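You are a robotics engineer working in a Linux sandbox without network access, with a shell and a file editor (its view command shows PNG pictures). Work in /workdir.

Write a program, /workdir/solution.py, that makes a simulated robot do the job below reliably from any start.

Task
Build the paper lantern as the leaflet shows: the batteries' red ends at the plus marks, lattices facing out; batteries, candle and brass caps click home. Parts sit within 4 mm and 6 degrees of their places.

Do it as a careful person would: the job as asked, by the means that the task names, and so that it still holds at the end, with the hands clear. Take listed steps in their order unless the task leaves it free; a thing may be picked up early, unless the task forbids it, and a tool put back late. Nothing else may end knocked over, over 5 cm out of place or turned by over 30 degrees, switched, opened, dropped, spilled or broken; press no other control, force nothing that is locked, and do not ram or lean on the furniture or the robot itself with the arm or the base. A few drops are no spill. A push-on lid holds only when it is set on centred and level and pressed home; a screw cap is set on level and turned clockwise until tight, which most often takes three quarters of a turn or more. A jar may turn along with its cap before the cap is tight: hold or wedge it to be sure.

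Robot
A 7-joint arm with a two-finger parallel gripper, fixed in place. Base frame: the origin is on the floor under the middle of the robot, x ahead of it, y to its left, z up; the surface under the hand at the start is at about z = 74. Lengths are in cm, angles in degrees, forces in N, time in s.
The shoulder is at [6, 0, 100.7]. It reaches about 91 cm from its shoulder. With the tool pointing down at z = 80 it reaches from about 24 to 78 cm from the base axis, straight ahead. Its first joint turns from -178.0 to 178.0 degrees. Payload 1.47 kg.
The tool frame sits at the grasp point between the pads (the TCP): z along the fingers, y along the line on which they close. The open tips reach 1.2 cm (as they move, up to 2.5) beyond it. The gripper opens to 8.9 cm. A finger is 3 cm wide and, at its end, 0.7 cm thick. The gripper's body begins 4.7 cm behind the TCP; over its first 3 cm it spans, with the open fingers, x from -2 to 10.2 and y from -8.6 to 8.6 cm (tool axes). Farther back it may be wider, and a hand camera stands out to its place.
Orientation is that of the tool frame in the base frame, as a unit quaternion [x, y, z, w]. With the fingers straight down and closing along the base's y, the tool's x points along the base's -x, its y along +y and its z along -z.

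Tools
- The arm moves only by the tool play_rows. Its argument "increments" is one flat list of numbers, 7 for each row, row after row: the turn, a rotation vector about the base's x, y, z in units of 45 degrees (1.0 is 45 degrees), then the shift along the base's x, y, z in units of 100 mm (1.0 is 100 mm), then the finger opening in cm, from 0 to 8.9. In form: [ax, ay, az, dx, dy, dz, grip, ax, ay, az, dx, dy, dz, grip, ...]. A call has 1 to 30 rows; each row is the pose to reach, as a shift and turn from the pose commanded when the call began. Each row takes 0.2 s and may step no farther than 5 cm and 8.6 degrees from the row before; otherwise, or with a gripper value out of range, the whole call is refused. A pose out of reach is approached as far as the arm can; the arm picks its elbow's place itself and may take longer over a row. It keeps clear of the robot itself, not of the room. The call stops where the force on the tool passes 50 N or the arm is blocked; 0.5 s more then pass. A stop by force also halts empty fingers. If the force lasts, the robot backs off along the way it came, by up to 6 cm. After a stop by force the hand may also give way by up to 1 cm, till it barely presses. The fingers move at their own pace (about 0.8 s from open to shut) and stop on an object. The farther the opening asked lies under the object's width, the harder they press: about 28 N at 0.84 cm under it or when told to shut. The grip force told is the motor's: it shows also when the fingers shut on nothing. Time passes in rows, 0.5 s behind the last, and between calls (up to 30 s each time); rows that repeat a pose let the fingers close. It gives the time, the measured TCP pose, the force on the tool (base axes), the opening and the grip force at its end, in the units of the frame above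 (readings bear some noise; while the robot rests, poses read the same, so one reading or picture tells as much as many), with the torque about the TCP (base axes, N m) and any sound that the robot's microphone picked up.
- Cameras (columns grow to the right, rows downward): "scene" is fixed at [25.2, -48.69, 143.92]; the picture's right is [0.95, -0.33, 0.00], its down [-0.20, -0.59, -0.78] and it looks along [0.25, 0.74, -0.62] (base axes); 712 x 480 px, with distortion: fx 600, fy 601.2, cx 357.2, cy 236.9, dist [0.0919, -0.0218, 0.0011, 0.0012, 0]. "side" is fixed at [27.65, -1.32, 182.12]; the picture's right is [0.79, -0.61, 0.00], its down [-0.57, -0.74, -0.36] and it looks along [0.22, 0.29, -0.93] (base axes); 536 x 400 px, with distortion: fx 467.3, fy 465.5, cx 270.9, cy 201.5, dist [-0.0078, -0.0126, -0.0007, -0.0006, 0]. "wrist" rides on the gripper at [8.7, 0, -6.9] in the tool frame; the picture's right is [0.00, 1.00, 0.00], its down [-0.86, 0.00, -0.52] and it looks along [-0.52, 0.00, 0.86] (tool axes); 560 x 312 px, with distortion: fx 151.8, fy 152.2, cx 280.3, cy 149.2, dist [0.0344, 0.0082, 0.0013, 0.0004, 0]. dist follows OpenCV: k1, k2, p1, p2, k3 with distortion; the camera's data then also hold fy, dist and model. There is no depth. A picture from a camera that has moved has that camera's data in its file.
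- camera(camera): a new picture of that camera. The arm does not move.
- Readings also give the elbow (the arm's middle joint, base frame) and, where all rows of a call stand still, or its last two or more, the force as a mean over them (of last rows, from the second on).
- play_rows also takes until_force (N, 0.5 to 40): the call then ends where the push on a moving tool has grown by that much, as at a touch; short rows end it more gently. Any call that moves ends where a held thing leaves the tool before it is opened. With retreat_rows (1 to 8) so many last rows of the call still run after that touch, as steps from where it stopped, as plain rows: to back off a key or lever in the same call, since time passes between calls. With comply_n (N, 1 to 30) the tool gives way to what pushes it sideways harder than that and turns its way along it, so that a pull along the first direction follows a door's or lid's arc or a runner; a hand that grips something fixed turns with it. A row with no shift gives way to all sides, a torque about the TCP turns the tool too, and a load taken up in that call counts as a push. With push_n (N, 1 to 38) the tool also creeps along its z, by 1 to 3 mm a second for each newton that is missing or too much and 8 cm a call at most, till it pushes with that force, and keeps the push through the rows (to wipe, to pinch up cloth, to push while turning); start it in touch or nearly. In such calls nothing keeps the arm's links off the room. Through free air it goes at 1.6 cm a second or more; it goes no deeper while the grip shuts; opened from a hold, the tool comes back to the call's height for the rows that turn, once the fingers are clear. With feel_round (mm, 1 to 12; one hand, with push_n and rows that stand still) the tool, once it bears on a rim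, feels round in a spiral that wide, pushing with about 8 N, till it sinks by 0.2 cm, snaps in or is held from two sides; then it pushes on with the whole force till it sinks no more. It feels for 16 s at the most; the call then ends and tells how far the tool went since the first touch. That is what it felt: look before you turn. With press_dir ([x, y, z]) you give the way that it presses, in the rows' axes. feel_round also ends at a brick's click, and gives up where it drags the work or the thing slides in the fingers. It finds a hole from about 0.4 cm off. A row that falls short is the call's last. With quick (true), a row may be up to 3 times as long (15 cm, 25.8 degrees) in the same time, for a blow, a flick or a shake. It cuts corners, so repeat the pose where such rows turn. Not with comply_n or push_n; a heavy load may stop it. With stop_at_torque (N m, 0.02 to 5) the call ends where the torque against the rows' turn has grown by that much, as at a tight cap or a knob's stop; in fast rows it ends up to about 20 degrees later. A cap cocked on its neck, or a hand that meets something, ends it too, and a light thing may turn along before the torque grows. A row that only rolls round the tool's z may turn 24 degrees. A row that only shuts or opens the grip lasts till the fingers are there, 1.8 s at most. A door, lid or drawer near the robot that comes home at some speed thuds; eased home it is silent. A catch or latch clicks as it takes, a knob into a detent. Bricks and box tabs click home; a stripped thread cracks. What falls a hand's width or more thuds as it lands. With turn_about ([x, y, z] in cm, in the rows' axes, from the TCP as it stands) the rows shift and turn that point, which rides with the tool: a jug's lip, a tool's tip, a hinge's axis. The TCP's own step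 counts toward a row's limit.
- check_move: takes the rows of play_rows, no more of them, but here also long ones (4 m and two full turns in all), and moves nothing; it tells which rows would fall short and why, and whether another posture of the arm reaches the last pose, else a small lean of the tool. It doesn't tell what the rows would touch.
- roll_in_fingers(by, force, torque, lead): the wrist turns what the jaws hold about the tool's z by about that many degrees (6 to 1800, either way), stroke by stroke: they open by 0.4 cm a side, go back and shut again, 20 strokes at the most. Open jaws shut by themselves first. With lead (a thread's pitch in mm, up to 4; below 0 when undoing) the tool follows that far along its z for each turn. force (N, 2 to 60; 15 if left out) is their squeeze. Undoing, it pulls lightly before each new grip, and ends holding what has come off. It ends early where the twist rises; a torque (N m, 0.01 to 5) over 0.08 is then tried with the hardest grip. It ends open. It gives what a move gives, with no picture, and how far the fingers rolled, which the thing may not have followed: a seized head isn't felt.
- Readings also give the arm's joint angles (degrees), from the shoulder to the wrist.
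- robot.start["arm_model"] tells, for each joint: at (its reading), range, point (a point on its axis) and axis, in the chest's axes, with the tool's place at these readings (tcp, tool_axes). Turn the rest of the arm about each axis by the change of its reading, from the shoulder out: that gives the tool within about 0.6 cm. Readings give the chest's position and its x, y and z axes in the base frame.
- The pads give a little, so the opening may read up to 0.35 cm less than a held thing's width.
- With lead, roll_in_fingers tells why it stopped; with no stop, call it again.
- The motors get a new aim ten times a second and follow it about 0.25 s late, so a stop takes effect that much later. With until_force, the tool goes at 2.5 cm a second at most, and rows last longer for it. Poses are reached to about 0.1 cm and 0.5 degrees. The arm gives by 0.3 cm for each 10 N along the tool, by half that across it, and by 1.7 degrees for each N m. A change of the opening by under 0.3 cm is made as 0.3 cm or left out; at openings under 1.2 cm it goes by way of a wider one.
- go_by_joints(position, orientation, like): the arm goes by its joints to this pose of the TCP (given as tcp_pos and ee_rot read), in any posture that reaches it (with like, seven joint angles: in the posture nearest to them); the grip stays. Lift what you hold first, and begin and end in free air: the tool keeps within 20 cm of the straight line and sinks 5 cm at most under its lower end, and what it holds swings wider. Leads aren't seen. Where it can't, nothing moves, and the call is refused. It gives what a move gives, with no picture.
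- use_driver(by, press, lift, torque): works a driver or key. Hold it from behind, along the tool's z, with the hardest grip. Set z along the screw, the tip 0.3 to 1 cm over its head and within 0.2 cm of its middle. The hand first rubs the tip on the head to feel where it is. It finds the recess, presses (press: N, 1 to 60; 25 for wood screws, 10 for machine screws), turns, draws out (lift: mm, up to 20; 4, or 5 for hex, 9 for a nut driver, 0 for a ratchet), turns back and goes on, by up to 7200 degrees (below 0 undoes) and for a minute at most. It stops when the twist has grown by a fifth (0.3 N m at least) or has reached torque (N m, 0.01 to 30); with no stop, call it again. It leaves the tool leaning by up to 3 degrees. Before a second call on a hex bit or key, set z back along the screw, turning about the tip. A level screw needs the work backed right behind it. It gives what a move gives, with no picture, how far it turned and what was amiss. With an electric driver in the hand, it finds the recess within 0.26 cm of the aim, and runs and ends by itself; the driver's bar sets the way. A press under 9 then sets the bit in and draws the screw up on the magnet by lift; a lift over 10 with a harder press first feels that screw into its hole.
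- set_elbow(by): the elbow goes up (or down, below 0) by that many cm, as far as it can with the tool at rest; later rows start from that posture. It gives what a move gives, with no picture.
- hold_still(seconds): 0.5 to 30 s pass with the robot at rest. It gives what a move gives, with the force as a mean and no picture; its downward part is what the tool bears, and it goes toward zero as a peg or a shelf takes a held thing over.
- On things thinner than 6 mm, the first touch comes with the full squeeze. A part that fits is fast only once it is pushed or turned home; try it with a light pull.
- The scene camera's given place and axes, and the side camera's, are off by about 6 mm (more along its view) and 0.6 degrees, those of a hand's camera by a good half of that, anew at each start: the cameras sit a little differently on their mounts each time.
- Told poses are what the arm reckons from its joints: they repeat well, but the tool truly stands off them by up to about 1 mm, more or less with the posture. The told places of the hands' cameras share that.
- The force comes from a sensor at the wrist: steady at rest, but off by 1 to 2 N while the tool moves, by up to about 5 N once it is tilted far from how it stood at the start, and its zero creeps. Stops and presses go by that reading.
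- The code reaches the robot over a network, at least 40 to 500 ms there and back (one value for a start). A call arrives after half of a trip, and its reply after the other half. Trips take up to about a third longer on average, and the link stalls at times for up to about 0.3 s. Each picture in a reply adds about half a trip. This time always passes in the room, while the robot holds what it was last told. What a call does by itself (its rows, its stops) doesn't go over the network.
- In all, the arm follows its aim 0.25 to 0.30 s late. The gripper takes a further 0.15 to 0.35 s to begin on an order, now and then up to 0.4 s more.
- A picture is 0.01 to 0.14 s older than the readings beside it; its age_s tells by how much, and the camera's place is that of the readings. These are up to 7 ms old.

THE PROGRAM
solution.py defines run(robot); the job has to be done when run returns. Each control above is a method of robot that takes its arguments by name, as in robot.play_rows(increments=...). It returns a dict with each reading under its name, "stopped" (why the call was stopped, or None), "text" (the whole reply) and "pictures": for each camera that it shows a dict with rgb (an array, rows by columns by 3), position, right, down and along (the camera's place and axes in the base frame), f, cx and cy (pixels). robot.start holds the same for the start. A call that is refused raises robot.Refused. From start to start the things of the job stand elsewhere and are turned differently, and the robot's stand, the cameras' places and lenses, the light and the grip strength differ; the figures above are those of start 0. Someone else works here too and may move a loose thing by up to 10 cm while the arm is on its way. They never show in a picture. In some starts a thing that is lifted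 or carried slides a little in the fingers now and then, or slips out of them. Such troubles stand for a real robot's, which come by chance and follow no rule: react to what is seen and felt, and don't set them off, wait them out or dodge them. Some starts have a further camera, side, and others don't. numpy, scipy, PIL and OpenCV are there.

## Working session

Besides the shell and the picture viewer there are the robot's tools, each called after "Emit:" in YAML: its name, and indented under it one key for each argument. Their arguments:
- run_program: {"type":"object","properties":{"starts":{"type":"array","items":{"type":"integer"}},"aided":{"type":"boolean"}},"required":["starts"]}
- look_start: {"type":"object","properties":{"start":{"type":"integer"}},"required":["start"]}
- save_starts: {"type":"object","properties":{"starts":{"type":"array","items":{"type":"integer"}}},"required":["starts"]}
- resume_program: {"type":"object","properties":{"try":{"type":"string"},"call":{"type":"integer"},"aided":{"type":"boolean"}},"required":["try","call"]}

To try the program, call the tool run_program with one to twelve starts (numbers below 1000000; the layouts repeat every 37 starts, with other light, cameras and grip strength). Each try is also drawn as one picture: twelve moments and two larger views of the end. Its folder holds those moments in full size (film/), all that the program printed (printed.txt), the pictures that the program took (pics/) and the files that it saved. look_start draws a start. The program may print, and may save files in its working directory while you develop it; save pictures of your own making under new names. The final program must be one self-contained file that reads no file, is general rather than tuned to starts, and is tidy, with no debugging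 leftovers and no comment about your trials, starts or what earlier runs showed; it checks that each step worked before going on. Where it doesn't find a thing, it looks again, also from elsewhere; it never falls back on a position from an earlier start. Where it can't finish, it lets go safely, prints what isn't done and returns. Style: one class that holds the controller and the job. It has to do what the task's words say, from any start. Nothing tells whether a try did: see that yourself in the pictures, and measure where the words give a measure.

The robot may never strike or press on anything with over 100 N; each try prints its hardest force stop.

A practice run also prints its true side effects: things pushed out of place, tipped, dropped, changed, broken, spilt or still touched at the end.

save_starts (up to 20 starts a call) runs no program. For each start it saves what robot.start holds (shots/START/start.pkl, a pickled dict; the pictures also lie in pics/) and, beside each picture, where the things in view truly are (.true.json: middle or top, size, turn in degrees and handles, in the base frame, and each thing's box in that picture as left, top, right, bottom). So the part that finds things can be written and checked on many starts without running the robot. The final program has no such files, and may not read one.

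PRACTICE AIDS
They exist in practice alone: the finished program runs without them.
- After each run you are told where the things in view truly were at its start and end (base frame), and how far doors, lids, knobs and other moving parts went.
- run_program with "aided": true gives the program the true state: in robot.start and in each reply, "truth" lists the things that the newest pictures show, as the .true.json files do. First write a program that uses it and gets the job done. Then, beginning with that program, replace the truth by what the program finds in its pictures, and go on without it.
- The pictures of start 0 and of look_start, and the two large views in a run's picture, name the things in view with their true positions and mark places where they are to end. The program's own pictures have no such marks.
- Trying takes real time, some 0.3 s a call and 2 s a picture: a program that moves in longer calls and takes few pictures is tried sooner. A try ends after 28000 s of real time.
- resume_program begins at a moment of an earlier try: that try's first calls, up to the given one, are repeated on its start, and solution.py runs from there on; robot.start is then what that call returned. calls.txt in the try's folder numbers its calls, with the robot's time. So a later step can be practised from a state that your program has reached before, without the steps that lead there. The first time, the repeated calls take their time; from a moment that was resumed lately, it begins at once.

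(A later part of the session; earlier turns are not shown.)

```bash
cd /workdir && cat src/e_plan.py
```

```text
# ---------------------------------------------------------------- reach and room

SHOULDER = np.array([6, 0, 100.7])
UPPER_ARM, FOREARM, WRIST_OFFSET, HAND_LENGTH = 29.8, 35.1, 7.6, 24.7


def dot(a, b):
    return (a * b).sum(-1)


def tilt_of(T):
    """How far the fingers are from pointing straight down."""
    return np.degrees(np.arccos(np.clip(-T[..., 2, 2], -1, 1)))


def strain(T):
    """How awkward tool poses are for the arm with its elbow up; infinite where it can't take them."""
    along = T[..., :3, 2]
    out = T[..., :3, 3] - HAND_LENGTH * along - SHOULDER
    wrist = out - WRIST_OFFSET * unit(out - dot(out, along)[..., None] * along)
    span, level = np.linalg.norm(wrist, axis=-1), np.hypot(wrist[..., 0], wrist[..., 1])
    bend = np.arccos(np.clip((FOREARM ** 2 + span ** 2 - UPPER_ARM ** 2) / (2 * FOREARM * span), -1, 1))
    dip = (np.arctan2(-wrist[..., 2], level) + bend + np.radians(12.75))[..., None]
    radial = unit(wrist * (1, 1, 0))
    forearm = np.cos(dip) * radial - np.sin(dip) * Z
    tangent = np.cross(Z, radial)
    hinge = np.where(np.abs(dot(along, tangent))[..., None] < 0.2, tangent, unit(np.cross(forearm, along)))
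    twist = np.degrees(np.arccos(np.clip(dot(hinge, tangent), -1, 1)))
    flex = np.degrees(np.arccos(np.clip(dot(forearm, along), -1, 1)))
    roll = np.degrees(np.arccos(np.clip(-dot(hinge, T[..., :3, 1]), -1, 1)))
    cost = roll / 250 + ramp(roll, 120, 160) + ramp(span, 60, 64) + 0.5 * ramp(flex, 30, 12) + ramp(twist, 60, 110)
    possible = (span < 64) & (level > 14) & (flex < 160) & (twist < 110) & (roll < 160)
    return np.where(possible, cost, np.inf)


def to_polar(T):
    """Azimuth, radius and height about the arm's axis, the fingers' swing (two numbers) and their twist."""
    offset = T[:3, 3] - SHOULDER
    local = turn(Z, -bearing(offset)) @ T
    swing = unit(np.cross(-Z, local[:3, 2])) * tilt_of(T)
    upright = nudge(np.r_[0, 0, 0, -swing]) @ local
    return np.r_[bearing(offset), np.hypot(*offset[:2]), T[2, 3], swing[:2], bearing(upright[:3, 0])]


def from_polar(p):
    return shift(*SHOULDER[:2]) @ turn(Z, p[0]) @ nudge(np.r_[p[1], 0, p[2], p[3], p[4], 0]) @ hand_pose((0, 0, 0), p[5])


def polar_leg(a, b, step=4.0, turn_step=7.5):
    """The poses after a, up to b, on the way round the arm's axis."""
    d = b - a
    length = np.linalg.norm([np.radians(d[0]) * max(a[1], b[1]), d[1], d[2]])
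    angle = np.hypot(abs(d[0] + d[5]) + abs(d[0]) * tilt_of(from_polar(b)) / 60, np.hypot(d[3], d[4]))
    count = int(max(length / step, angle / turn_step)) + 1
    return [from_polar(a + d * k / count) for k in range(1, count + 1)]


def straight_leg(A, B, step, turn_step=7.5):
    length, angle = apart(A, B)
    count = int(max(length / step, angle / turn_step)) + 1
    return [blend(A, B, k / count) for k in range(1, count + 1)]


def raised(p, height):
    """A polar pose taken up to a height and drawn in as far as the arm's reach asks."""
    q = np.r_[p[:2], max(p[2], height), p[3:]]
    for inward in np.arange(0, 30, 1.5):
        trial = q - (0, inward, 0, 0, 0, 0)
        if np.isfinite(strain(from_polar(trial * (1, 1, 1, 1, 1, 0)))):
            return trial
    return q


def room_of(things, slack=0.0):
    """The things as obstacles: points on all their edges, and their larger solids. The hand may cut slack off its berth."""
    points, bodies = [np.zeros((1, 3))], []
    for item in things:
        for body in getattr(item.model, "room", item.model.solids):
            points.append(apply(item.pose, body.skin))
            if body.radius > 1.4:
                bodies.append(placed(item.pose, body))
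    return SimpleNamespace(points=np.vstack(points), bodies=bodies, slack=slack)


def hand_load(opening, model=None, grip=None):
    """What moves with the tool, as solids, their place on the tool and the extra berth that they need."""
    solids = hand_solids(opening)
    load = [(solids[:4], np.eye(4), 0.0), (solids[4:] + HAND_CAMERA, np.eye(4), 0.4)]
    return load + ([(model.solids, grip, 0.0)] if model is not None else [])


def gap(T, load, room, enough=2.0):
    """About how far the load at a tool pose stays from the table and the obstacles."""
    least = enough
    for solids, place, berth in load:
        frame, berth = T @ place, berth - room.slack
        skin = apply(frame, np.vstack([body.skin for body in solids]))
        low, high = skin.min(0) - least - berth, skin.max(0) + least + berth
        least = min(least, skin[:, 2].min() - TABLE - berth)
        points = apply(inverse(frame), room.points[((room.points > low) & (room.points < high)).all(1)])
        for body in solids if len(points) else ():
            near = points[dot(points - body.middle, points - body.middle) < (body.radius + least + berth) ** 2]
            if len(near):
                least = min(least, -depth_in(body, near).max() - berth)
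        for body in room.bodies:
            if (body.middle > low - body.radius).all() and (body.middle < high + body.radius).all():
                least = min(least, -depth_in(body, skin).max() - berth)
        if least < 0:
            break
    return least


def route(start, goal, load, room):
    """Rows between two polar poses, over whatever stands between them; None if there is no way."""
    ends = np.array([gap(from_polar(p), load, room) - 0.1 for p in (start, goal)])
    for berth, at_ends in ((1.2, np.minimum(ends, 1.0)), (0.6, np.minimum(ends, 0.1))):
        for height in np.r_[0, np.arange(min(start[2], goal[2]) + 3, 122, 3)]:
            vias = [start, raised(start, height), raised(goal, height), goal]
            legs = [leg for leg in zip(vias, vias[1:], (at_ends[0], berth, at_ends[1])) if np.abs(leg[0] - leg[1]).max() > 1e-3]
            if all(gap(T, load, room) >= need for a, b, need in legs for T in polar_leg(a, b, 2.0)):
                return [T for a, b, _ in legs for T in polar_leg(a, b) + [from_polar(b)]] or [from_polar(goal)]
    return None


OUTLOOKS = spots(range(-135, 136, 15), (-15, 0, 15, 30, 45, 60), (0, -25, 25))
OUTLOOK_TURNS = np.array([hand_pose((0, 0, 0), heading, pitch) for heading, pitch, _ in OUTLOOKS])
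OUTLOOK_SIGHTS = np.array([SIGHT * np.cos(a) + Y * np.sin(a) for a in np.radians(OUTLOOKS[:, 2])])


def vantage(point, distance, current, load, things, twist=None, earlier=()):
    """A tool pose from which the camera has a good look at a point, from another side than the earlier views."""
    room = room_of(things)
    screens = [(item.model.solids, item.pose) for item in things
               if np.linalg.norm(middle_of(item) - point) > 2 and item.model.radius > 4]
    turns = turn(Z, bearing(point - SHOULDER)) @ OUTLOOK_TURNS
    sights = np.einsum("nij,nj->ni", turns[:, :3, :3], OUTLOOK_SIGHTS)
    costs = np.abs(OUTLOOKS[:, 1]) / 50 + np.abs(OUTLOOKS[:, 2]) / 150 + ramp(sights[:, 2], -0.75, -0.5)
    if twist is None:
        costs += np.arccos(np.clip((np.einsum("nij,ij->n", turns[:, :3, :3], current[:3, :3]) - 1) / 2, -1, 1)) / 2.5
    else:
        costs += np.abs(OUTLOOKS[:, 0] - twist) / 30
    for view in earlier:
        costs += 2.5 * ramp(sights @ unit(point - view.told[:3, 3]), 0.74, 0.97)
    extras = np.array([0, 3, 7, 12, 18])
    poses = np.repeat(turns[:, None], len(extras), 1)
    poses[..., :3, 3] = point - (distance + extras)[:, None] * sights[:, None] - (turns[:, :3, :3] @ CAMERA_PLACE)[:, None]
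    costs, poses, best = (costs[:, None] + extras / 6 + strain(poses)).ravel(), poses.reshape(-1, 4, 4), (np.inf, None)
    for k in np.argsort(costs)[:600]:
        if costs[k] < best[0] and gap(poses[k], load, room) > 1.5:
            hidden = hidden_from(apply(poses[k], CAMERA_PLACE), point + spots([-1, 1], [-1, 1], [0.5]), screens).mean()
            best = min(best, (costs[k] + 3 * hidden, poses[k]), key=lambda choice: choice[0])
    return best[1]


# ---------------------------------------------------------------- grasps

LEAST_GAP = 0.1
RELEASE = 0.7
HOVER = 3.0
PAD_PLACES = np.array([(aside, short) for aside in (0, -0.6, 0.6, -1.1, 1.1, -1.9, 1.9, -3, 3)
                       for short in (0, 0.15, 0.35, 0.6, 0.8, 1.4)])


def hand_axes(item, manner):
    """The turns of the tool, in a thing's frame, in which it may be taken in this manner."""
    up = item.pose[2, :3]
    standing = manner.axes is None and abs(up[2]) > 0.85
    if manner.axes is None:
        first = 0 if standing else bearing(np.cross(up, Z))
        axes = [turn(Z, first + angle)[:3, 0] for angle in range(0, 360, 15)]
    else:
        axes = [side * axis for axis in manner.axes for side in (1, -1)]
    for axis in axes:
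        lengthwise = abs(axis[2]) > 0.9
        start = unit(up * (1, 1, 0)) if lengthwise else unit(Z - axis[2] * axis)
        for pitch in np.arange(0, 360, 7.5 if abs(up @ axis) < 0.72 else 360):
            along = -turn(axis, pitch)[:3, :3] @ start
            if up @ along < (-0.8 if standing else -0.42) and abs(up @ axis) < 0.72:
                yield np.c_[np.cross(axis, along), axis, along]


def pick_options(item, held=None):
    """The grasps that the arm can reach: tool poses in the thing's frame, their manners and their costs."""
    if held:
        return inverse(held.grip)[None], [held.manner], np.zeros(1)
    floor = max(TABLE, apply(item.pose, item.model.corners)[:, 2].min() - 0.4)
    grasps, manners, costs = [], [], []
    for manner in WAYS[item.model.name]:
        tip = tip_reach(manner.width)
        fingers = np.vstack([body.corners for body in hand_solids(manner.width)[:2]])
        aside, short = PAD_PLACES[PAD_PLACES[:, 1] < manner.depth + 0.25].T
        on_pad = np.c_[aside, 0 * aside, tip - manner.depth + short]
        for R in hand_axes(item, manner):
            contacts = ((manner.contacts - manner.anchor) @ R)[None] + on_pad[:, None]
            held = ((np.abs(contacts[..., 0]) < 1.36) & (contacts[..., 2] < tip - 0.17) & (contacts[..., 2] > tip - 3)).sum(1)
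            places = manner.anchor - on_pad @ R.T
            lowest = apply(item.pose, places)[:, 2] + (fingers @ (item.pose[2, :3] @ R)).min()
            for k in np.flatnonzero((held >= manner.least) & (lowest > floor + LEAST_GAP)):
                grasps.append(pose(R, places[k]))
                manners.append(manner)
                costs.append(manner.cost + 0.45 * abs(aside[k]) + 1.5 * short[k] + manner.least / held[k])
    grasps = np.array(grasps).reshape(-1, 4, 4)
    tools = item.pose @ grasps
    costs = costs + tilt_of(tools) / 30 + np.maximum(strain(tools), strain(moved(tools, lift_of(item) * Z)))
    keep = np.flatnonzero(np.isfinite(costs))
    return grasps[keep], [manners[k] for k in keep], costs[keep]


def lift_of(item):
    return LIFT.get(item.model.name, 2.2)


def standoff(item, tool):
    """The pose from which the open fingers go straight to a grasp."""
    top = apply(inverse(tool) @ item.pose, item.model.corners)[:, 2].min()
    return tool @ shift(z=-np.clip(3.7 - top, 3, 7))


def straightened(grip, manner):
    """How a part lies in the tool's frame once the pads have closed on it."""
    closing = grip[1, :3]
    axes = [unit(closing * (1, 1, 0))] if manner.axes is None else [s * axis for axis in manner.axes for s in (1, -1)]
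    axis = grip[:3, :3] @ max(axes, key=lambda other: other @ closing)
    anchor = apply(grip, manner.anchor)
    return shift(anchor[0], 0, anchor[2]) @ turn(np.cross(axis, Y), angle_between(axis, Y)) @ shift(*-anchor) @ grip


def least_gap(poses, room):
    least = 0.6
    for T, opening in poses:
        if least >= LEAST_GAP:
            least = min(least, gap(T, hand_load(opening), room, least))
    return least


def pick_gap(item, tool, width, room):
    """The room that the hand has for a pick, and how far it should open."""
    closed = least_gap([(tool, width), (moved(tool, lift_of(item) * Z), width)], room)
    if closed < LEAST_GAP:
        return closed, width
    before = standoff(item, tool)
    for opening in (width + 1.8, width + 1.2, width + 0.7):
        least = min(closed, least_gap([(blend(tool, before, share), opening) for share in (0, 0.4, 1)], room))
        if least >= min(closed, 0.3) - 0.03:
            break
    return least, opening


def place_gap(tool, width, rise, room):
    return least_gap([(tool, width)] + [(moved(tool, share * rise * Z), width + RELEASE) for share in (0, 0.5, 1)], room)


def cheapest(item, grasps, manners, totals, placing, room, held):
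    """Goes through a table of costs (grasp by goal) and yields the plans that have room, the best first.

    placing(g, k) gives the rest of a plan, or None.
    """
    picks, waiting = {}, []
    order = np.argsort(totals, axis=None)[:np.isfinite(totals).sum()]
    for g, k in zip(*np.unravel_index(order[:20000], totals.shape)):
        while waiting and waiting[0].cost <= totals[g, k] + 0.15:
            yield waiting.pop(0)
        if g not in picks:
            picks[g] = (1, None) if held else pick_gap(item, item.pose @ grasps[g], manners[g].width, room)
        plan = placing(g, k) if picks[g][0] >= LEAST_GAP else None
        if plan is not None:
            plan.grasp, plan.manner, plan.opening = grasps[g], manners[g], picks[g][1]
            plan.cost = totals[g, k] + 3 * sum(max(0.0, 0.25 - left) for left in (picks[g][0], plan.gap))
            waiting = sorted(waiting + [plan], key=lambda other: other.cost)
    yield from waiting


def seat_plans(item, seats, plinth, room, held=None):
    """Plans that take a thing straight to one of the seats."""
    grasps, manners, costs = pick_options(item, held)
    exact = [k for k in np.argsort(costs) if not manners[k].cost][:2000]
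    grasps, manners, costs = grasps[exact], [manners[k] for k in exact], costs[exact]
    goals = [(seat, seat.pose @ turn(Z, k * 360 / item.model.twins)) for seat in seats for k in range(item.model.twins)]
    places = np.array([plinth.pose @ T for _, T in goals])[None] @ grasps[:, None]
    rise, gaps = seats[0].entry + HOVER, {}
    totals, upright = np.full(places.shape[:2], np.inf), tilt_of(places) < 55
    totals[upright] = tilt_of(places[upright]) / 15 + np.maximum(strain(places[upright]), strain(moved(places[upright], rise * Z)))

    def placing(g, k):
        key = tuple(np.round(places[g, k, :3].ravel(), 2))
        if key not in gaps:
            gaps[key] = place_gap(places[g, k], manners[g].width, rise, room) if len(gaps) < 1500 else 0
        if gaps[key] >= LEAST_GAP:
            return SimpleNamespace(place=places[g, k], rise=rise, gap=gaps[key], seat=goals[k][0], goal=goals[k][1])

    return cheapest(item, grasps, manners, totals + costs[:, None], placing, room, held)


def free_spots(item, things, table):
    """Level places on the table or a mat with room round them for the thing, the handiest first."""
    others = [other for other in things if other is not item]
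    points = np.vstack([apply(other.pose, body.skin) for other in others
                        for body in getattr(other.model, "room", other.model.solids)])
    tree, tall = cKDTree(points[:, :2]), cKDTree(points[points[:, 2] > 80, :2])
    grid = spots(np.arange(0, 75, 2), np.arange(-60, 75, 2), [0])
    grid[:, 2] = ground_height(grid, [other for other in others if is_mat(other)])
    radius = np.linalg.norm(grid[:, :2] - SHOULDER[:2], axis=1)
    clear = np.minimum(tree.query(grid[:, :2])[0], [cv2.pointPolygonTest(table, tuple(p), True) - 1 for p in grid[:, :2]])
    clear = clear - item.model.radius
    for other in others:
        for body in getattr(other.model, "room", other.model.solids[:0 if is_mat(other) else None]):
            clear[depth_in(body, apply(inverse(other.pose), grid + 0.5 * Z)) > 0] = -1
    cost = (np.abs(radius - 48) / 10 - np.minimum(clear, 4) / 2 - np.minimum(tall.query(grid[:, :2])[0], 16) / 8
            + np.linalg.norm(grid - middle_of(item), axis=1) / 80)
    chosen = []
    for k in np.argsort(cost):
        if clear[k] > 0.8 and 30 < radius[k] < 66 and all(np.linalg.norm(grid[k] - spot) > 5 for spot in chosen):
            chosen.append(grid[k])
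    return np.array(chosen[:10]).reshape(-1, 3)


def spot_plans(item, on_side, places, room, held=None):
    """Plans that set a thing down at one of the places: on its end or flat, or else lying with its top to the robot."""
    grasps, manners, costs = pick_options(item, held)
    model = item.model
    if on_side:
        ups = unit(-grasps[:, :3, 2] * (1, 1, 0))
        costs = costs + (grasps[:, 2, 0] > 0) * (model is not BATTERY)
    else:
        ups = np.tile(Z * (np.sign(item.pose[2, 2]) if model is RAIL else 1), (len(grasps), 1))
    tilts = np.degrees(np.arccos(np.clip(-dot(ups, grasps[:, :3, 2]), -1, 1)))
    leans = np.minimum(np.array([0, 0.5, 1]) * RIGHTS_ITSELF.get(model.name, 0), tilts[:, None])
    totals = np.where(tilts[:, None] - leans < 68, costs[:, None] + (tilts[:, None] - leans) / 25 + leans / 30, np.inf)
    stands = np.array([flat(*place, heading) for place in places for heading in range(0, 360, 30)]).reshape(-1, 4, 4)
    dislike, outward = np.arange(len(stands)) // 12 * 0.15, unit((stands[:, :3, 3] - SHOULDER) * (1, 1, 0))

    def placing(g, k):
        u = grasps[g, :3, :3].T @ ups[g]
        hinge = unit(np.cross(u, -Z) + 1e-6 * Y)
        tool = hand_pose((0, 0, 0), 0) @ turn(hinge, tilts[g] - leans[g, k])
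        part = tool @ inverse(grasps[g])
        tool = moved(tool, -np.r_[apply(part, model.middle)[:2], apply(part, model.corners)[:, 2].min()])
        if gap(moved(tool, TABLE * Z), hand_load(manners[g].width + RELEASE), room_of([])) < LEAST_GAP:
            return None
        lie = tool @ turn(hinge, leans[g, k]) @ inverse(grasps[g])
        lies = stands @ moved(lie, -np.r_[apply(lie, model.middle)[:2], apply(lie, model.corners)[:, 2].min()])
        cost = np.maximum(strain(stands @ tool), strain(moved(stands @ tool, HOVER * Z))) + dislike
        cost += dot(lies[:, :3, 2], outward) * (model is not BATTERY)
        for s in np.argsort(cost)[:min(20, np.isfinite(cost).sum())]:
            left = place_gap(stands[s] @ tool, manners[g].width, HOVER, room)
            if left >= LEAST_GAP:
                dislike[s] += 1
                dislike[s // 12 * 12:][:12] += 0.2
                return SimpleNamespace(place=stands[s] @ tool, rise=HOVER, gap=left, seat=None, goal=lies[s])

    return cheapest(item, grasps, manners, totals, placing, room, held)


def best_plan(item, seats, plinth, things, table, held=None, slack=0.0):
    """The best plan for a part: straight to a seat, or else to a place where it can be taken better.

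    Without seats, any free place will do.
    """
    model, room = item.model, room_of([other for other in things if other is not item], slack)
    direct = next(seat_plans(item, seats, plinth, room, held), None) if seats else None
    if item.carrier is not None or direct is not None and direct.cost < 6 + 3 * item.moves:
        return direct
    places = free_spots(item, things, table)
    choices = [(direct.cost, direct)] if direct else []
    for on_side in SIDES.get(model.name, ()):
        for plan in itertools.islice(spot_plans(item, on_side, places, room, held), 5 if seats else 1):
            after = next(seat_plans(thing(model, plan.goal), seats, plinth, room), None) if seats else None
            if after or not seats or item.moves < 3:
                choices.append((1 + 0.3 * plan.cost + (after.cost if after else 20 + on_side), plan))
            if after and after.cost < 4:
                break
    return min(choices, key=lambda choice: choice[0])[1] if choices else None
```

```bash
cd /workdir && sed -n 1,330p src/m_builder.py
```

```text
# ---------------------------------------------------------------- the builder

WORKSPACE = (40, 10), 75
GIVE = 0.015
DETENT = 0.2
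SNUG = (0.22, 0.22, 0)
ACROSS = (0, 0.09, -0.09, 0, 0.18, -0.18, 0.05, -0.05, 0.27, -0.27)
SEARCH_PATTERN = [(0, 0)] + [(r * np.cos(a), r * np.sin(a)) for r, count in ((0.15, 6), (0.3, 10))
                             for a in np.arange(count) * 2 * np.pi / count]


class LanternBuilder:
    """Moves the arm, keeps track of the things on the table and builds the lantern."""

    def __init__(self, robot):
        self.robot = robot
        self.latched, self.pictures = False, 0
        self.read(robot.start)
        self.aim, self.asked = self.tool, min(self.opening, WIDEST)
        self.camera = self.fix = np.eye(4)
        self.things, self.steps = [], leaflet_steps()
        self.table = self.plinth = self.held = None

    # ------------------------------------------------------------ moving

    def read(self, reply):
        self.reply = reply
        self.tool = pose(Rotation.from_quat(reply["ee_rot"]).as_matrix(), reply["tcp_pos"])
        self.force, self.opening = np.array(reply["ft_force"], float), reply["grip_width"]
        self.joints = np.array(reply["joint angles"], float)
        for sound in re.findall("snap|click|pop", reply["text"]):
            self.latched = sound != "pop"

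    def play(self, rows, opening=None, **options):
        """Runs through tool poses and tells whether the arm got to the last of them."""
        self.asked = self.asked if opening is None else float(np.clip(opening, 0, WIDEST))
        while rows:
            count = 1
            while count < min(len(rows), 30) and apart(self.aim, rows[count])[1] < 120:
                count += 1
            sent, rows = rows[:count], rows[count:]
            increments = [np.r_[rotation_between(self.aim, T) / 45, (T - self.aim)[:3, 3] / 10, self.asked] for T in sent]
            self.read(self.robot.play_rows(increments=np.ravel(increments).tolist(), **options))
            halted = bool(self.reply["stopped"]) or "out of reach" in self.reply["text"]
            if "on the row's line" in self.reply["text"]:
                way = [blend(A, B, share) for A, B in zip([self.aim] + sent, sent) for share in np.linspace(0, 1, 11)]
                self.aim = min(way, key=lambda T: np.linalg.norm((T - self.tool)[:3, 3]))
            else:
                self.aim = self.tool if halted else sent[-1]
            if apart(self.aim, self.tool)[0] > 0.3 + 0.08 * np.linalg.norm(self.force):
                self.aim, halted = self.tool, True
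            if halted:
                return False
        return True

    def line(self, goal, step=2.0, opening=None, **options):
        return self.play(straight_leg(self.aim, goal, step), opening, **options)

    def rise(self, height, step=2.0):
        return self.line(moved(self.aim, height * Z), step)

    def set_fingers(self, opening):
        self.play([self.aim] * 2, opening)

    def others(self, *items):
        """All things but these and the one in the hand."""
        left_out = [item.number for item in items] + ([self.held.item.number] if self.held else [])
        return [other for other in self.things if other.number not in left_out]

    def load(self, opening=None):
        if self.held:
            return hand_load(self.opening, self.held.item.model, self.held.grip)
        return hand_load(max(self.opening, opening or 0))

    def place_about_axis(self):
        """The aim in polar terms, its twist counted the way the wrist is wound."""
        place = to_polar(self.aim)
        if abs(place[5]) > 120 and place[5] * self.joints[6] > 0:
            place[5] -= 360 * np.sign(place[5])
        return place

    def follow_route(self, goal, opening=None):
        rows = route(self.place_about_axis(), goal, self.load(opening), room_of(self.others()))
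        if rows is None:
            raise RuntimeError("there is no way for the hand")
        arrived = self.play(rows, opening)
        self.check_hold()
        return arrived

    def straighten_arm(self):
        """Brings the elbow, which wanders as the arm moves, back over the middle of the arm."""
        start, room = self.place_about_axis(), room_of(self.others())
        free = [p for p in (raised(start, start[2] + up) for up in range(0, 40, 4))
                if gap(from_polar(p), self.load(), room, 6) > 5]
        if free and free[0][2] > start[2]:
            self.follow_route(free[0])
        place = self.place_about_axis()
        like = [place[0], self.joints[1], 0, self.joints[3], 0, self.joints[5], -place[5]]
        try:
            self.read(self.robot.go_by_joints(position=self.aim[:3, 3].tolist(), like=np.array(like).tolist(),
                                              orientation=Rotation.from_matrix(self.aim[:3, :3]).as_quat().tolist()))
        except self.robot.Refused:
            self.read(self.robot.set_elbow(by=20))
        if apart(self.aim, self.tool)[0] > 0.25:
            self.aim = self.tool
        self.check_hold()

    def travel(self, goal, opening=None):
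        """Goes to a pose, over whatever stands in the way."""
        if goal is None:
            raise RuntimeError("there is no place for the hand")
        for again in (False, True):
            if again or abs(self.joints[2]) > 50:
                self.straighten_arm()
            if self.follow_route(to_polar(goal), opening):
                return
            self.note("SHORT", None, self.reply["stopped"], np.round(apart(self.aim, goal), 1), self.joints)  #DEV
        raise RuntimeError("the arm did not get where it was sent")

    # ------------------------------------------------------------ looking

    def snap(self):
        picture = self.robot.camera(camera="wrist")["pictures"]["wrist"]
        view = make_view(picture, self.tool, self.opening)
        self.pictures += 1
        self.camera = blend(self.camera, inverse(self.tool) @ view.told, 1 / self.pictures)
        view.tool, view.fix = view.told @ inverse(self.camera), self.fix
        if self.held:
            self.held.item.pose = view.tool @ self.held.grip
        self.seen(view, picture)  #DEV
        return view

    def look_at(self, point, distance, twist=None, earlier=()):
        self.travel(vantage(np.array(point), distance, self.aim, self.load(), self.others(), twist, earlier))
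        return self.snap()

    def look_twice(self, point, distance):
        first = self.look_at(point, distance)
        return [first, self.look_at(point, distance, earlier=[first])]

    def screens(self, *items):
        """The things that may hide these from the camera."""
        return [other for other in self.things if not other.lost and all(other is not item for item in items)]

    def carried(self, item):
        return [other for other in self.things if other.carrier is item]

    def move(self, item, T):
        """Notes a new pose for a thing and for all that it carries."""
        change = (on_table(item.model, T) if is_large(item.model) else T) @ inverse(item.pose)
        for other in [item] + self.carried(item):
            other.pose = change @ other.pose

    def set_lost(self, item, lost):
        for other in [item] + self.carried(item):
            other.lost, other.views = lost, []

    def collect(self, model, views, centre, half):
        """Searches the views for the things of a model that are lost or not yet known."""
        known = [item for item in self.things if item.model is model]
        lost = [item for item in known if item.lost]
        wanted = next(count for kind, count in STOCK if kind is model) - len(known) + len(lost)
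        for result in search(model, views, self.screens(), self.table, centre, half, wanted) if wanted else ():
            if lost:
                item = lost.pop(np.argmin([apart(other.pose, result.pose)[0] for other in lost]))
            else:
                item = thing(model, result.pose)
                self.things += [item] + [thing(part, item.pose @ T, item) for part, T in RACKED.get(model.name, ())]
            self.move(item, result.pose)
            self.set_lost(item, False)
            item.views = result.views
            self.note("found", result)  #DEV

    def sweep(self, radius, height, azimuths):
        views = []
        for azimuth in sorted(azimuths, reverse=bool(bearing(self.aim[:3, 3] - SHOULDER) > 15)):
            self.travel(from_polar((azimuth, radius, height, 0, -20, 0)))
            views.append(self.snap())
        return views

    def survey(self):
        """Finds the table, the large things on it and as many of the small ones as show."""
        self.rise(max(0, 110 - self.aim[2, 3]))
        views = []
        for radius, height, azimuths in ((44, 114, (75, 35, -5, -45)), (52, 110, (95, 55, 15, -25, -65))):
            views += self.sweep(radius, height, azimuths)
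            self.table = table_outline(views, *WORKSPACE)
            for model, _ in STOCK[:4] if self.table is not None else ():
                self.collect(model, views, *WORKSPACE)
            if sum(is_large(item.model) for item in self.things) == 4:
                break
        else:
            raise RuntimeError("the plinth, the mats and the leaflet were not all found")
        self.plinth = next(item for item in self.things if item.model is PLINTH)
        self.calibrate()
        for view in views:
            view.fix = self.fix
        for mat in [item for item in self.things if is_mat(item)]:
            close = []
            for x in (8, -8):
                close.append(self.look_at(apply(mat.pose, (x, -9, 0)), 27, earlier=close))
            mat.views = mat.views + close
            views += close
        for item in self.things:
            if is_large(item.model) and item is not self.plinth:
                self.refit(item, item.views, (0.5, 0.5, 0.03, 0.1, 0.1, 2))
        for model, _ in STOCK[4:9]:
            self.collect(model, views, *WORKSPACE)

    def calibrate(self):
        """Finds how the camera sits on the hand from views of the plinth from all sides."""
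        for _ in range(4):
            T, others = self.plinth.pose, self.screens(self.plinth)
            views = [self.look_at(T[:3, 3], distance, twist) for twist, distance in ((-110, 19), (-20, 30), (15, 17), (110, 19))]
            for reaches in ((12, 10, 8, 6, 4, 3), (8, 6, 4, 3, 2, 1.5, 1.5, 1.5)):
                T = fit(PLINTH, on_table(PLINTH, T), views, (1, 1, 0.03, 0.1, 0.1, 3), others, reaches,
                        camera_spread=(0.4, 0.4, 0.6, 0.5, 0.5, 0.5)).pose
            self.note("calibrated", fit_level(PLINTH, T, views, [0.01] * 6, others, (1.5,)), np.round([agreement(PLINTH, T, view, others) for view in views], 2), vec(views[0].fix))  #DEV
            if min(agreement(PLINTH, T, view, others) for view in views) > 0.38:
                self.fix = views[0].fix
                return self.move(self.plinth, T)
            self.find_again(self.plinth)
        raise RuntimeError("the plinth could not be measured")

    def refit(self, item, views, spread):
        """Measures a thing anew whose pose is nearly known; tells whether it is there."""
        others = self.screens(item)
        result = fit_level(item.model, item.pose, views, spread, others, (5, 4, 3, 2, 1.5, 1.5))
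        newest = agreement(item.model, result.pose, views[-1], others)
        self.note("refit", result, round(newest, 2), apply(result.pose, item.model.middle) - middle_of(item), rotation_between(item.pose, result.pose))  #DEV
        if newest < 0.25 or result.colour < 0.25:
            return False
        self.move(item, result.pose)
        item.views = views[-3:]
        return True

    def relocate(self, item, views, afresh=False):
        """Measures a part in views of which the last is new; tells whether it is still there."""
        if item.carrier is not None:
            return self.refit(item, views, IN_RACK)
        model, others = item.model, self.screens(item)
        result = locate(model, item.pose, views, others)
        if afresh:
            rival = identify(model, plan_under(item, others), views, others)
            result = rival if rival.worth > 1.03 * result.worth else result
        newest, alone = agreement(model, result.pose, views[-1], others), locate(model, result.pose, views[-1:], others)
        self.note("locate", result, f"new {newest:.2f} alone {alone.score:.2f} {misfit(model, alone.pose, result.pose):.1f} up {result.pose[2, 2]:.2f}", apply(result.pose, item.model.middle) - middle_of(item))  #DEV
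        if newest < 0.28 or result.colour < 0.35 or alone.score > newest + 0.2 and misfit(model, alone.pose, result.pose) > 1:
            return False
        item.pose, item.views = twin_near(model, result.pose, item.pose), views[-2:]
        return True

    def measure_plinth(self, views, farthest=1.2):
        """Measures the plinth with all that is built on it; tells whether it is there."""
        plinth, parts = self.plinth, self.carried(self.plinth)
        model = joined(PLINTH, [(part.model, inverse(plinth.pose) @ part.pose) for part in parts])
        others, results = self.screens(plinth, *parts), []
        for radius in np.arange(0, farthest + 0.1, 0.4):
            results += [fit(model, moved(plinth.pose, by), views, (0.4, 0.4, 0.03, 0.1, 0.1, 2), others)
                        for by in ring(radius, 0, max(1, round(12 * radius)))]
            result = max(results, key=lambda other: other.score)
            if result.score > 0.48:
                break
        self.note("plinth", judged(result, views, others), len(results), (result.pose - plinth.pose)[:3, 3], round(rotation_between(plinth.pose, result.pose)[2], 1), result.error[[0, 1, 5]])  #DEV
        stayed = misfit(PLINTH, result.pose, plinth.pose) < 0.3
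        if result.score < (0.25 if stayed else 0.36) or result.seen < 200:
            return False
        self.move(plinth, result.pose)
        return True

    def find_again(self, item):
        """Looks for a thing that is not where it was: first round about that place, then everywhere."""
        self.set_lost(item, True)
        if item.carrier is not None and not self.held:
            self.find_again(item.carrier)
            if self.refit(item, [self.look_at(middle_of(item), 22)], IN_RACK):
                return
            item.carrier, item.lost = None, True
        centre, views = np.r_[middle_of(item)[:2], MAT_TOP], []
        for distance in (32, 26, 26):
            views.append(self.look_at(centre, distance + 8 * is_large(item.model), earlier=views))
            if len(views) > 1:
                self.collect(item.model, views, centre, 14 + item.model.radius)
                if not item.lost:
                    return
        self.search_table(item.model)
        if item.lost:
            raise RuntimeError(f"a {item.model.name} was not found again")

    def find_plinth(self):
        """Finds the plinth anew; only a pose that also fits all that is built on it counts."""
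        plinth, before = self.plinth, self.plinth.pose
        if self.measure_plinth(self.look_twice(before[:3, 3], 34), 2.4):
            return
        try:
            self.find_again(plinth)
            if not self.measure_plinth(self.look_twice(plinth.pose[:3, 3], 30)):
                raise RuntimeError("the plinth was not found again")
        except RuntimeError:
            self.move(plinth, before)
            self.set_lost(plinth, False)
            raise

    def search_table(self, model):
        """Looks over the whole table for the missing things of a model."""
        for radius, height, azimuths in ((44, 112, (85, 50, 15, -20, -55)), (58, 104, (95, 70, 45, 20, -5, -30, -55))):
            before = len([item for item in self.screens() if item.model is model])
            self.collect(model, self.sweep(radius, height, azimuths), *WORKSPACE)
            if len([item for item in self.screens() if item.model is model]) > before:
                return

    def inspect(self, item):
        """Takes a close look at a part, and finds it again if it has gone."""
        for _ in range(3):
            if item.lost:
                self.find_again(item)
            point, distance = middle_of(item), 15.5 + item.model.radius / 2
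            views = self.look_twice(point, distance) if item.carrier is None else [self.look_at(point, distance + 3)]
            if self.relocate(item, views, afresh=True):
                return
            item.lost = True
        raise RuntimeError(f"a {item.model.name} could not be made out")

    # ------------------------------------------------------------ holding

    def check_hold(self):
        if self.held and (self.opening < self.held.width - 0.25 or "left the tool" in self.reply["text"]):
            item, grip, self.held = self.held.item, self.held.grip, None
```

```bash
cd /workdir && sed -n 330,660p src/m_builder.py
```

```text
            item, grip, self.held = self.held.item, self.held.grip, None
            item.pose, item.lost = self.tool @ grip, True
            raise RuntimeError(f"a {item.model.name} slipped out of the fingers")

    def measure_hold(self, view):
        """Measures how the part lies between the pads; it may have slid or swung there."""
        held, model = self.held, self.held.item.model
        anchor = apply(held.grip, held.manner.anchor)
        T, pivot = view.tool @ held.grip, view.tool @ shift(*anchor)
        result = fit(model, T, [view], (0.15, 0.01, 0.06, 0.2, 2, 0.3), (), (4, 3, 2, 1.5, 1.5), pivot)
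        slid = [fit(model, start @ inverse(pivot) @ T, [view], (0.15, 0.01, 0.3, 0.2, 4, 0.3), (), (6, 4, 3, 2, 1.5), start)
                for drop in np.arange(0, held.manner.depth + 2, 0.42) for swing in (-18, -8, 0, 8, 18)
                for start in [moved(pivot, -drop * Z) @ turn(Y, swing)]]
        best = max(slid, key=lambda other: other.score - 0.004 * apart(other.pose, T)[1])
        self.note("hold", judged(result, [view], ()), vec(inverse(pivot) @ result.pose @ inverse(T) @ pivot)[::2], f"| alt {best.score:.2f}", vec(inverse(pivot) @ best.pose @ inverse(T) @ pivot)[::2], self.opening)  #DEV
        if best.score - 0.004 * apart(best.pose, T)[1] > result.score + 0.08:
            result = best
            self.note("SLID", judged(result, [view], ()), vec(inverse(pivot) @ result.pose @ inverse(T) @ pivot)[::2])  #DEV
        held.grip = straightened(inverse(view.tool) @ result.pose, held.manner)
        held.item.pose = view.tool @ held.grip

    def pick(self, item, plan):
        """Takes a thing as planned and lifts it; tells whether the plan still fitted it."""
        planned = item.pose @ plan.grasp
        self.travel(standoff(item, planned), plan.opening)
        if not self.relocate(item, item.views + [self.snap()]):
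            item.lost = True
            self.inspect(item)
            return False
        tool = item.pose @ plan.grasp
        distance, angle = apart(planned, tool)
        if distance > 0.6 or angle > 7:
            return False
        before = standoff(item, tool)
        self.line(before)
        self.play(straight_leg(before, tool @ shift(z=-0.6), 0.4) + straight_leg(tool @ shift(z=-0.6), tool, 0.15), until_force=5)
        if apart(self.tool, tool)[0] > 0.25:
            self.line(before)
            raise RuntimeError(f"the fingers met something at a {item.model.name}")
        self.set_fingers(plan.manner.width - 0.9)
        if not -0.3 < self.opening - plan.manner.width < 0.3:
            self.set_fingers(plan.opening)
            self.line(before)
            raise RuntimeError(f"the fingers did not get hold of a {item.model.name}")
        grip = straightened(inverse(self.tool) @ item.pose, plan.manner)
        self.held = SimpleNamespace(item=item, grip=grip, manner=plan.manner, width=self.opening, origin=item.pose)
        item.carrier, item.views = None, []
        self.rise(lift_of(item) + 1.5, 0.8)
        self.check_hold()
        self.measure_hold(self.snap())
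        return True

    def let_go(self, rise):
        """Opens the fingers a little and draws them up."""
        held, self.held = self.held, None
        held.item.pose = self.tool @ held.grip
        self.set_fingers(held.manner.width + RELEASE)
        self.rise(rise, 1.2)

    def lower(self, goal, force=4.0, step=0.1):
        """Goes slowly to a pose or to a touch before it; gives the height that is left."""
        self.line(goal, step, until_force=force)
        self.check_hold()
        return self.tool[2, 3] - goal[2, 3]

    def put_down(self, place):
        """Lets the held thing go where it touches down, with the tool at about this pose."""
        self.travel(moved(place, HOVER * Z))
        self.lower(moved(place, 0.7 * Z), 4, 0.5)
        self.lower(moved(place, -0.5 * Z), 3, 0.08)
        self.let_go(HOVER + 2)

    def set_aside(self, plan):
        """Puts the held thing on a free place."""
        item = self.held.item
        self.measure_hold(self.snap())
        place = plan.place @ inverse(plan.grasp) @ inverse(self.held.grip)
        place[:3, :3] = plan.place[:3, :3]
        self.put_down(place)
        item.pose, item.moves = plan.goal, item.moves + 1

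    # ------------------------------------------------------------ mounting

    def enter(self, seat_tool, seat):
        """Feels round a seat until the held part dips into it; gives the tool's pose at the seat."""
        depth, first = min(0.7, seat.entry - 0.05), 2 * seat.tries % 7
        for offset in SEARCH_PATTERN[first:] + SEARCH_PATTERN[:first]:
            T = moved(seat_tool, (*offset, 0))
            if self.lower(moved(T, (seat.entry + 0.35) * Z), 5, 0.5) > 0.3:
                break
            left = self.lower(moved(T, (seat.entry - depth) * Z))
            self.note("probe", None, np.round(offset, 2), round(left, 2), vec(self.tool @ inverse(self.aim))[3:], (self.tool - self.aim)[:3, 3], self.force)  #DEV
            if left < depth - (0.35 if seat.entry > 1 else 0.05):
                return T
            self.line(moved(T, (seat.entry + 0.35) * Z))
        raise RuntimeError(f"a {seat.model.name} did not go into its seat")

    def enter_grooves(self, panel):
        """Dips one lower corner of the held panel into its groove, then the other; gives the tool's pose at the seat."""
        side = np.sign(self.held.grip[0, 0])
        corner, to_tool = shift(side * 5.45), inverse(self.held.grip)

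        def at(height, along, lean, first, second):
            slant = turn(Z, np.degrees(side * (first - second) / 10.9)) @ turn(Y, side * lean)
            return panel @ shift(side * along, first, 12 + height) @ corner @ slant @ inverse(corner) @ to_tool

        for first in ACROSS:
            if self.lower(at(0.35, -0.12, 4.5, first, 0), 4, 0.5) > 0.3:
                raise RuntimeError("a panel met something over its grooves")
            left = self.lower(at(-0.5, -0.12, 4.5, first, 0), 3, 0.08)
            self.note("corner A", None, first, round(left, 2), apply(inverse(panel) @ self.tool @ self.held.grip, [(side * 5.45, 0, 0), (-side * 5.45, 0, 0)]).ravel(), self.force, self.reply["ft_torque"])  #DEV
            if left < 0.2:
                break
            self.line(at(0.35, -0.12, 4.5, first, 0))
        else:
            raise RuntimeError("a panel did not go into its first groove")
        for second in ACROSS:
            self.line(at(-0.5, 0.2, 4.5, first, second))
            self.play(straight_leg(self.aim, at(-0.55, 0.2, 0, first, second), 1, 0.45), until_force=3)
            corners = apply(inverse(panel) @ self.tool @ self.held.grip, [(side * 5.45, 0, 0), (-side * 5.45, 0, 0)])
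            self.note("corner B", None, second, corners.ravel(), self.force, self.reply["ft_torque"], bool(self.reply["stopped"]))  #DEV
            if corners[1, 2] < 11.7:
                self.lower(at(-0.7, 0, 0, 0, 0), 6, 0.3)
                return panel @ to_tool
            self.line(at(-0.5, 0.2, 4.5, first, second))
        raise RuntimeError("a panel did not go into its second groove")

    def work_in(self, T, seat):
        """Lowers the held part to its seat, with small circles where it may hang on an edge; gives the height left.

        Every rail is drawn to the same side of its pins, so that their notches line up.
        """
        if seat.model is RAIL:
            T = moved(T, self.plinth.pose[:3, :3] @ SNUG)
            self.line(moved(T, 1.35 * Z), 0.2)
        if self.tool[2, 3] > T[2, 3] + 1.5:
            self.lower(moved(T, 0.8 * Z), 6, 0.4)
        least, most = WORKING.get(seat.key[0], (0, 4))
        x, y = self.plinth.pose[:3, 0], self.plinth.pose[:3, 1] * (seat.model is not BATTERY)
        for count, radius in enumerate((0.2, 0.3, 0.45, 0.6, None)):
            left = self.lower(moved(T, -0.3 * Z), 4) - 0.3
            self.note("lowered", None, round(left, 2), self.force)  #DEV
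            if seat.model is RAIL and left > 0.2 and count in (0, 2, 4):
                left = self.lower(moved(T, -0.9 * Z), 12, 0.15) - 0.9
                self.note("lowered", None, f"H{left:.2f}", self.force)  #DEV
            if count == most or count >= least and left < 0.2:
                return left
            centre = moved(T, (left - 0.15) * Z)
            self.play([moved(centre, radius * (np.cos(a) * x + np.sin(a) * y)) for a in np.linspace(0, 4 * np.pi, 13)] + [centre])

    def sits(self, item, seat, views):
        """Whether the views show a part in its seat, ready to be pressed home if it has to click."""
        self.measure_plinth(views)
        model, others = item.model, self.screens(item)
        T = moved(self.plinth.pose @ seat.pose, DETENT * (model.name in PRESSING) * Z)
        results = [fit_level(model, moved(T, up * Z) @ turn(Y, np.degrees(slant / model.radius)) @ turn(X, roll), views,
                             (0.2, 0.2, 0.15, 2, 2, 2), others, (4, 3, 2, 1.5, 1.5))
                   for up, slant, roll in ((0, 0, 0), (0.6, 0, 0), (0.3, 0.4, 0), (0.3, -0.4, 0), (0.4, 0, 9), (0.4, 0, -9))]
        result = max(results, key=lambda other: other.score + 0.05 * (other is results[0]))
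        self.note("check", result, round(misfit(model, result.pose, T), 2), apply(result.pose, model.middle) - apply(T, model.middle), np.round([r.score for r in results], 2))  #DEV
        item.pose = result.pose
        return result.score > 0.3 and misfit(model, result.pose, T) < 0.45

    def press_home(self, item, seat):
        """Presses a part down with the finger tips until it clicks."""
        top, opening = PRESSING[item.model.name]
        point, room = (self.plinth.pose @ seat.pose)[:3, 3] + top * Z, room_of(self.others(item))
        poses = [hand_pose(point + tip_reach(opening) * Z, bearing(self.plinth.pose[:3, 0]) + k * 90) for k in range(4)]
        T = min(poses, key=lambda T: strain(T) + apart(T, self.aim)[1] / 100 + 9 * (gap(T, hand_load(opening), room) < 0.1))
        self.travel(moved(T, 3 * Z), opening)
        for _ in range(3):
            self.line(moved(T, 1.2 * Z))
            self.lower(moved(T, -0.2 * Z), 5, 0.15)
            touch = self.aim
            while not self.latched and self.force[2] < 39 and self.aim[2, 3] > T[2, 3] - 2.6:
                deeper = np.clip((42 - self.force[2]) / 30, 0.12, 0.3)
                if not self.line(moved(self.aim, np.r_[GIVE * self.force[:2], -deeper]), 0.2):
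                    break
            self.note("pressed", None, self.latched, round(self.tool[2, 3] - T[2, 3], 2), self.force, self.opening)  #DEV
            self.play(straight_leg(self.aim, touch, 0.4) + straight_leg(touch, moved(T, 3 * Z), 1.5))
            if self.latched:
                return
        raise RuntimeError(f"a {item.model.name} did not click home")

    def hover(self, plan):
        """Brings the held part over its seat, by what the camera shows of both."""
        def wanted():
            return moved(self.plinth.pose @ plan.goal @ inverse(self.held.grip), plan.rise * Z)

        for _ in range(4):
            self.travel(wanted())
            view = self.snap()
            self.measure_hold(view)
            if not self.measure_plinth([view]):
                self.find_plinth()
                raise RuntimeError("the plinth was not where it had been")
            distance, angle = apart(self.aim, wanted())
            if distance < 0.5 and angle < 3:
                return

    def mount(self, plan):
        """Carries the held part to its seat and puts it in."""
        item, seat = self.held.item, plan.seat
        self.hover(plan)
        goal, self.latched = self.plinth.pose @ plan.goal, False
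        try:
            if item.model in (CREAM_PANEL, RED_PANEL):
                T = self.enter_grooves(goal)
            else:
                T = self.enter(goal @ inverse(self.held.grip), seat)
            if self.work_in(T, seat) > (0.25 if item.model is RAIL and seat.tries < 4 else max(0.8, seat.entry / 4)):
                raise RuntimeError(f"a {item.model.name} stuck on its way down")
        except RuntimeError:
            self.rise(max(1, goal[2, 3] + plan.rise - (self.aim @ self.held.grip)[2, 3]) if self.held else 4, 1.0)
            self.check_hold()
            raise
        finally:
            seat.tries += 1
        self.let_go(7)
        if not self.sits(item, seat, [self.snap()]):
            self.inspect(item)
            measured = item.pose
            if not self.sits(item, seat, item.views):
                item.pose = measured
                raise RuntimeError(f"a {item.model.name} does not sit in its place")
        if item.model.name in PRESSING:
            self.press_home(item, seat)
        item.pose, item.carrier, seat.part = self.plinth.pose @ seat.pose, self.plinth, item

    # ------------------------------------------------------------ the job

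    def plan_for(self, item, seats):
        plans = (best_plan(item, seats, self.plinth, self.things, self.table, self.held, slack) for slack in (0, 0.15))
        return next(filter(None, plans), None)

    def deliver(self, plan, seats):
        """Takes the held part where the plan says; after a mishap it tries anew, then sets the part down."""
        item = self.held.item
        for attempt in range(6):
            try:
                return self.mount(plan) if plan.seat else self.set_aside(plan)
            except RuntimeError as trouble:
                self.note("MISHAP", None, trouble)  #DEV
                if not self.held:
                    raise
            plan = attempt > 1 and item.model is not POST and self.plan_for(item, []) or self.plan_for(item, seats)
            if plan is None:
                break
        self.put_down(self.held.origin @ inverse(self.held.grip))

    def choose(self, seats):
        """The loose part to take next for some seats."""
        model = seats[0].model
        for _ in range(3):
            loose = [item for item in self.things if item.model is model and item.carrier is not self.plinth]
            if model is RAIL:
                loose = sorted(loose, key=lambda item: -item.pose[2, 2] * seats[0].pose[2, 2])[:len(seats)]
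            if loose:
                order = -1 if model in (CREAM_PANEL, RED_PANEL) else 1
                return min(loose, key=lambda item: (item.failures, order * np.linalg.norm((middle_of(item) - SHOULDER)[:2])))
            self.search_table(model)
        raise RuntimeError(f"no {model.name} was found")

    def fetch(self, item, seats):
        """One attempt at putting a part into one of the seats, or at making it ready for that."""
        item.failures += 1
        self.inspect(item)
        for _ in range(3):
            plan = self.plan_for(item, seats)
            if plan is None:
                return self.make_room(item, seats)
            self.note("plan", None, item.model.name, plan.seat and plan.seat.key, f"cost {plan.cost:.1f} open {plan.opening:.1f} gap {plan.gap:.2f} tilt {tilt_of(item.pose @ plan.grasp):.0f}/{tilt_of(plan.place):.0f}", vec(plan.grasp))  #DEV
            if self.pick(item, plan):
                item.failures -= 1
                return self.deliver(plan, seats)

    def make_room(self, item, seats):
        """Sets aside a loose neighbour that keeps the hand from a part."""
        near = [other for other in self.others(item) if other.carrier is None and not is_large(other.model)
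                and np.linalg.norm(middle_of(other) - middle_of(item)) < 9 + other.model.radius + item.model.radius]
        for other in sorted(near, key=lambda other: np.linalg.norm(middle_of(other) - middle_of(item))) if seats else ():
            if best_plan(item, seats, self.plinth, self.others(other), self.table):
                self.note("MAKING ROOM", None, item.model.name, other.model.name)  #DEV
                return self.fetch(other, [])
        raise RuntimeError(f"there is no way to take a {item.model.name}")

    def build(self):
        if self.plinth is None:  #DEV
            self.survey()  #DEDENT
        for name, seats in self.steps:
            for _ in range(4 * len(seats) + 4):
                free = [seat for seat in seats if seat.part is None]
                if free:
                    self.checkpoint(name)  #DEV
                    try:
                        self.fetch(self.choose(free), free)
                    except RuntimeError as trouble:
                        self.note("TROUBLE", None, trouble)  #DEV
                        if self.held:
                            raise
            if any(seat.part is None for seat in seats):
                raise RuntimeError(f"the {name} are not all in place")

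    def withdraw(self):
        """Puts back whatever the hand still holds and takes the hand up and away."""
        if self.held:
            self.put_down(self.held.origin @ inverse(self.held.grip))
        self.follow_route(raised(self.place_about_axis(), 110))

    def run(self):
        for task in (self.build, self.withdraw):
            try:
                task()
            except (RuntimeError, self.robot.Refused) as trouble:
                print("Stopped:", trouble)
        missing = [name for name, seats in self.steps if any(seat.part is None for seat in seats)]
        print("Not done: " + ", ".join(missing) if missing else "The lantern is built.")


def run(robot):
    LanternBuilder(robot).run()
```

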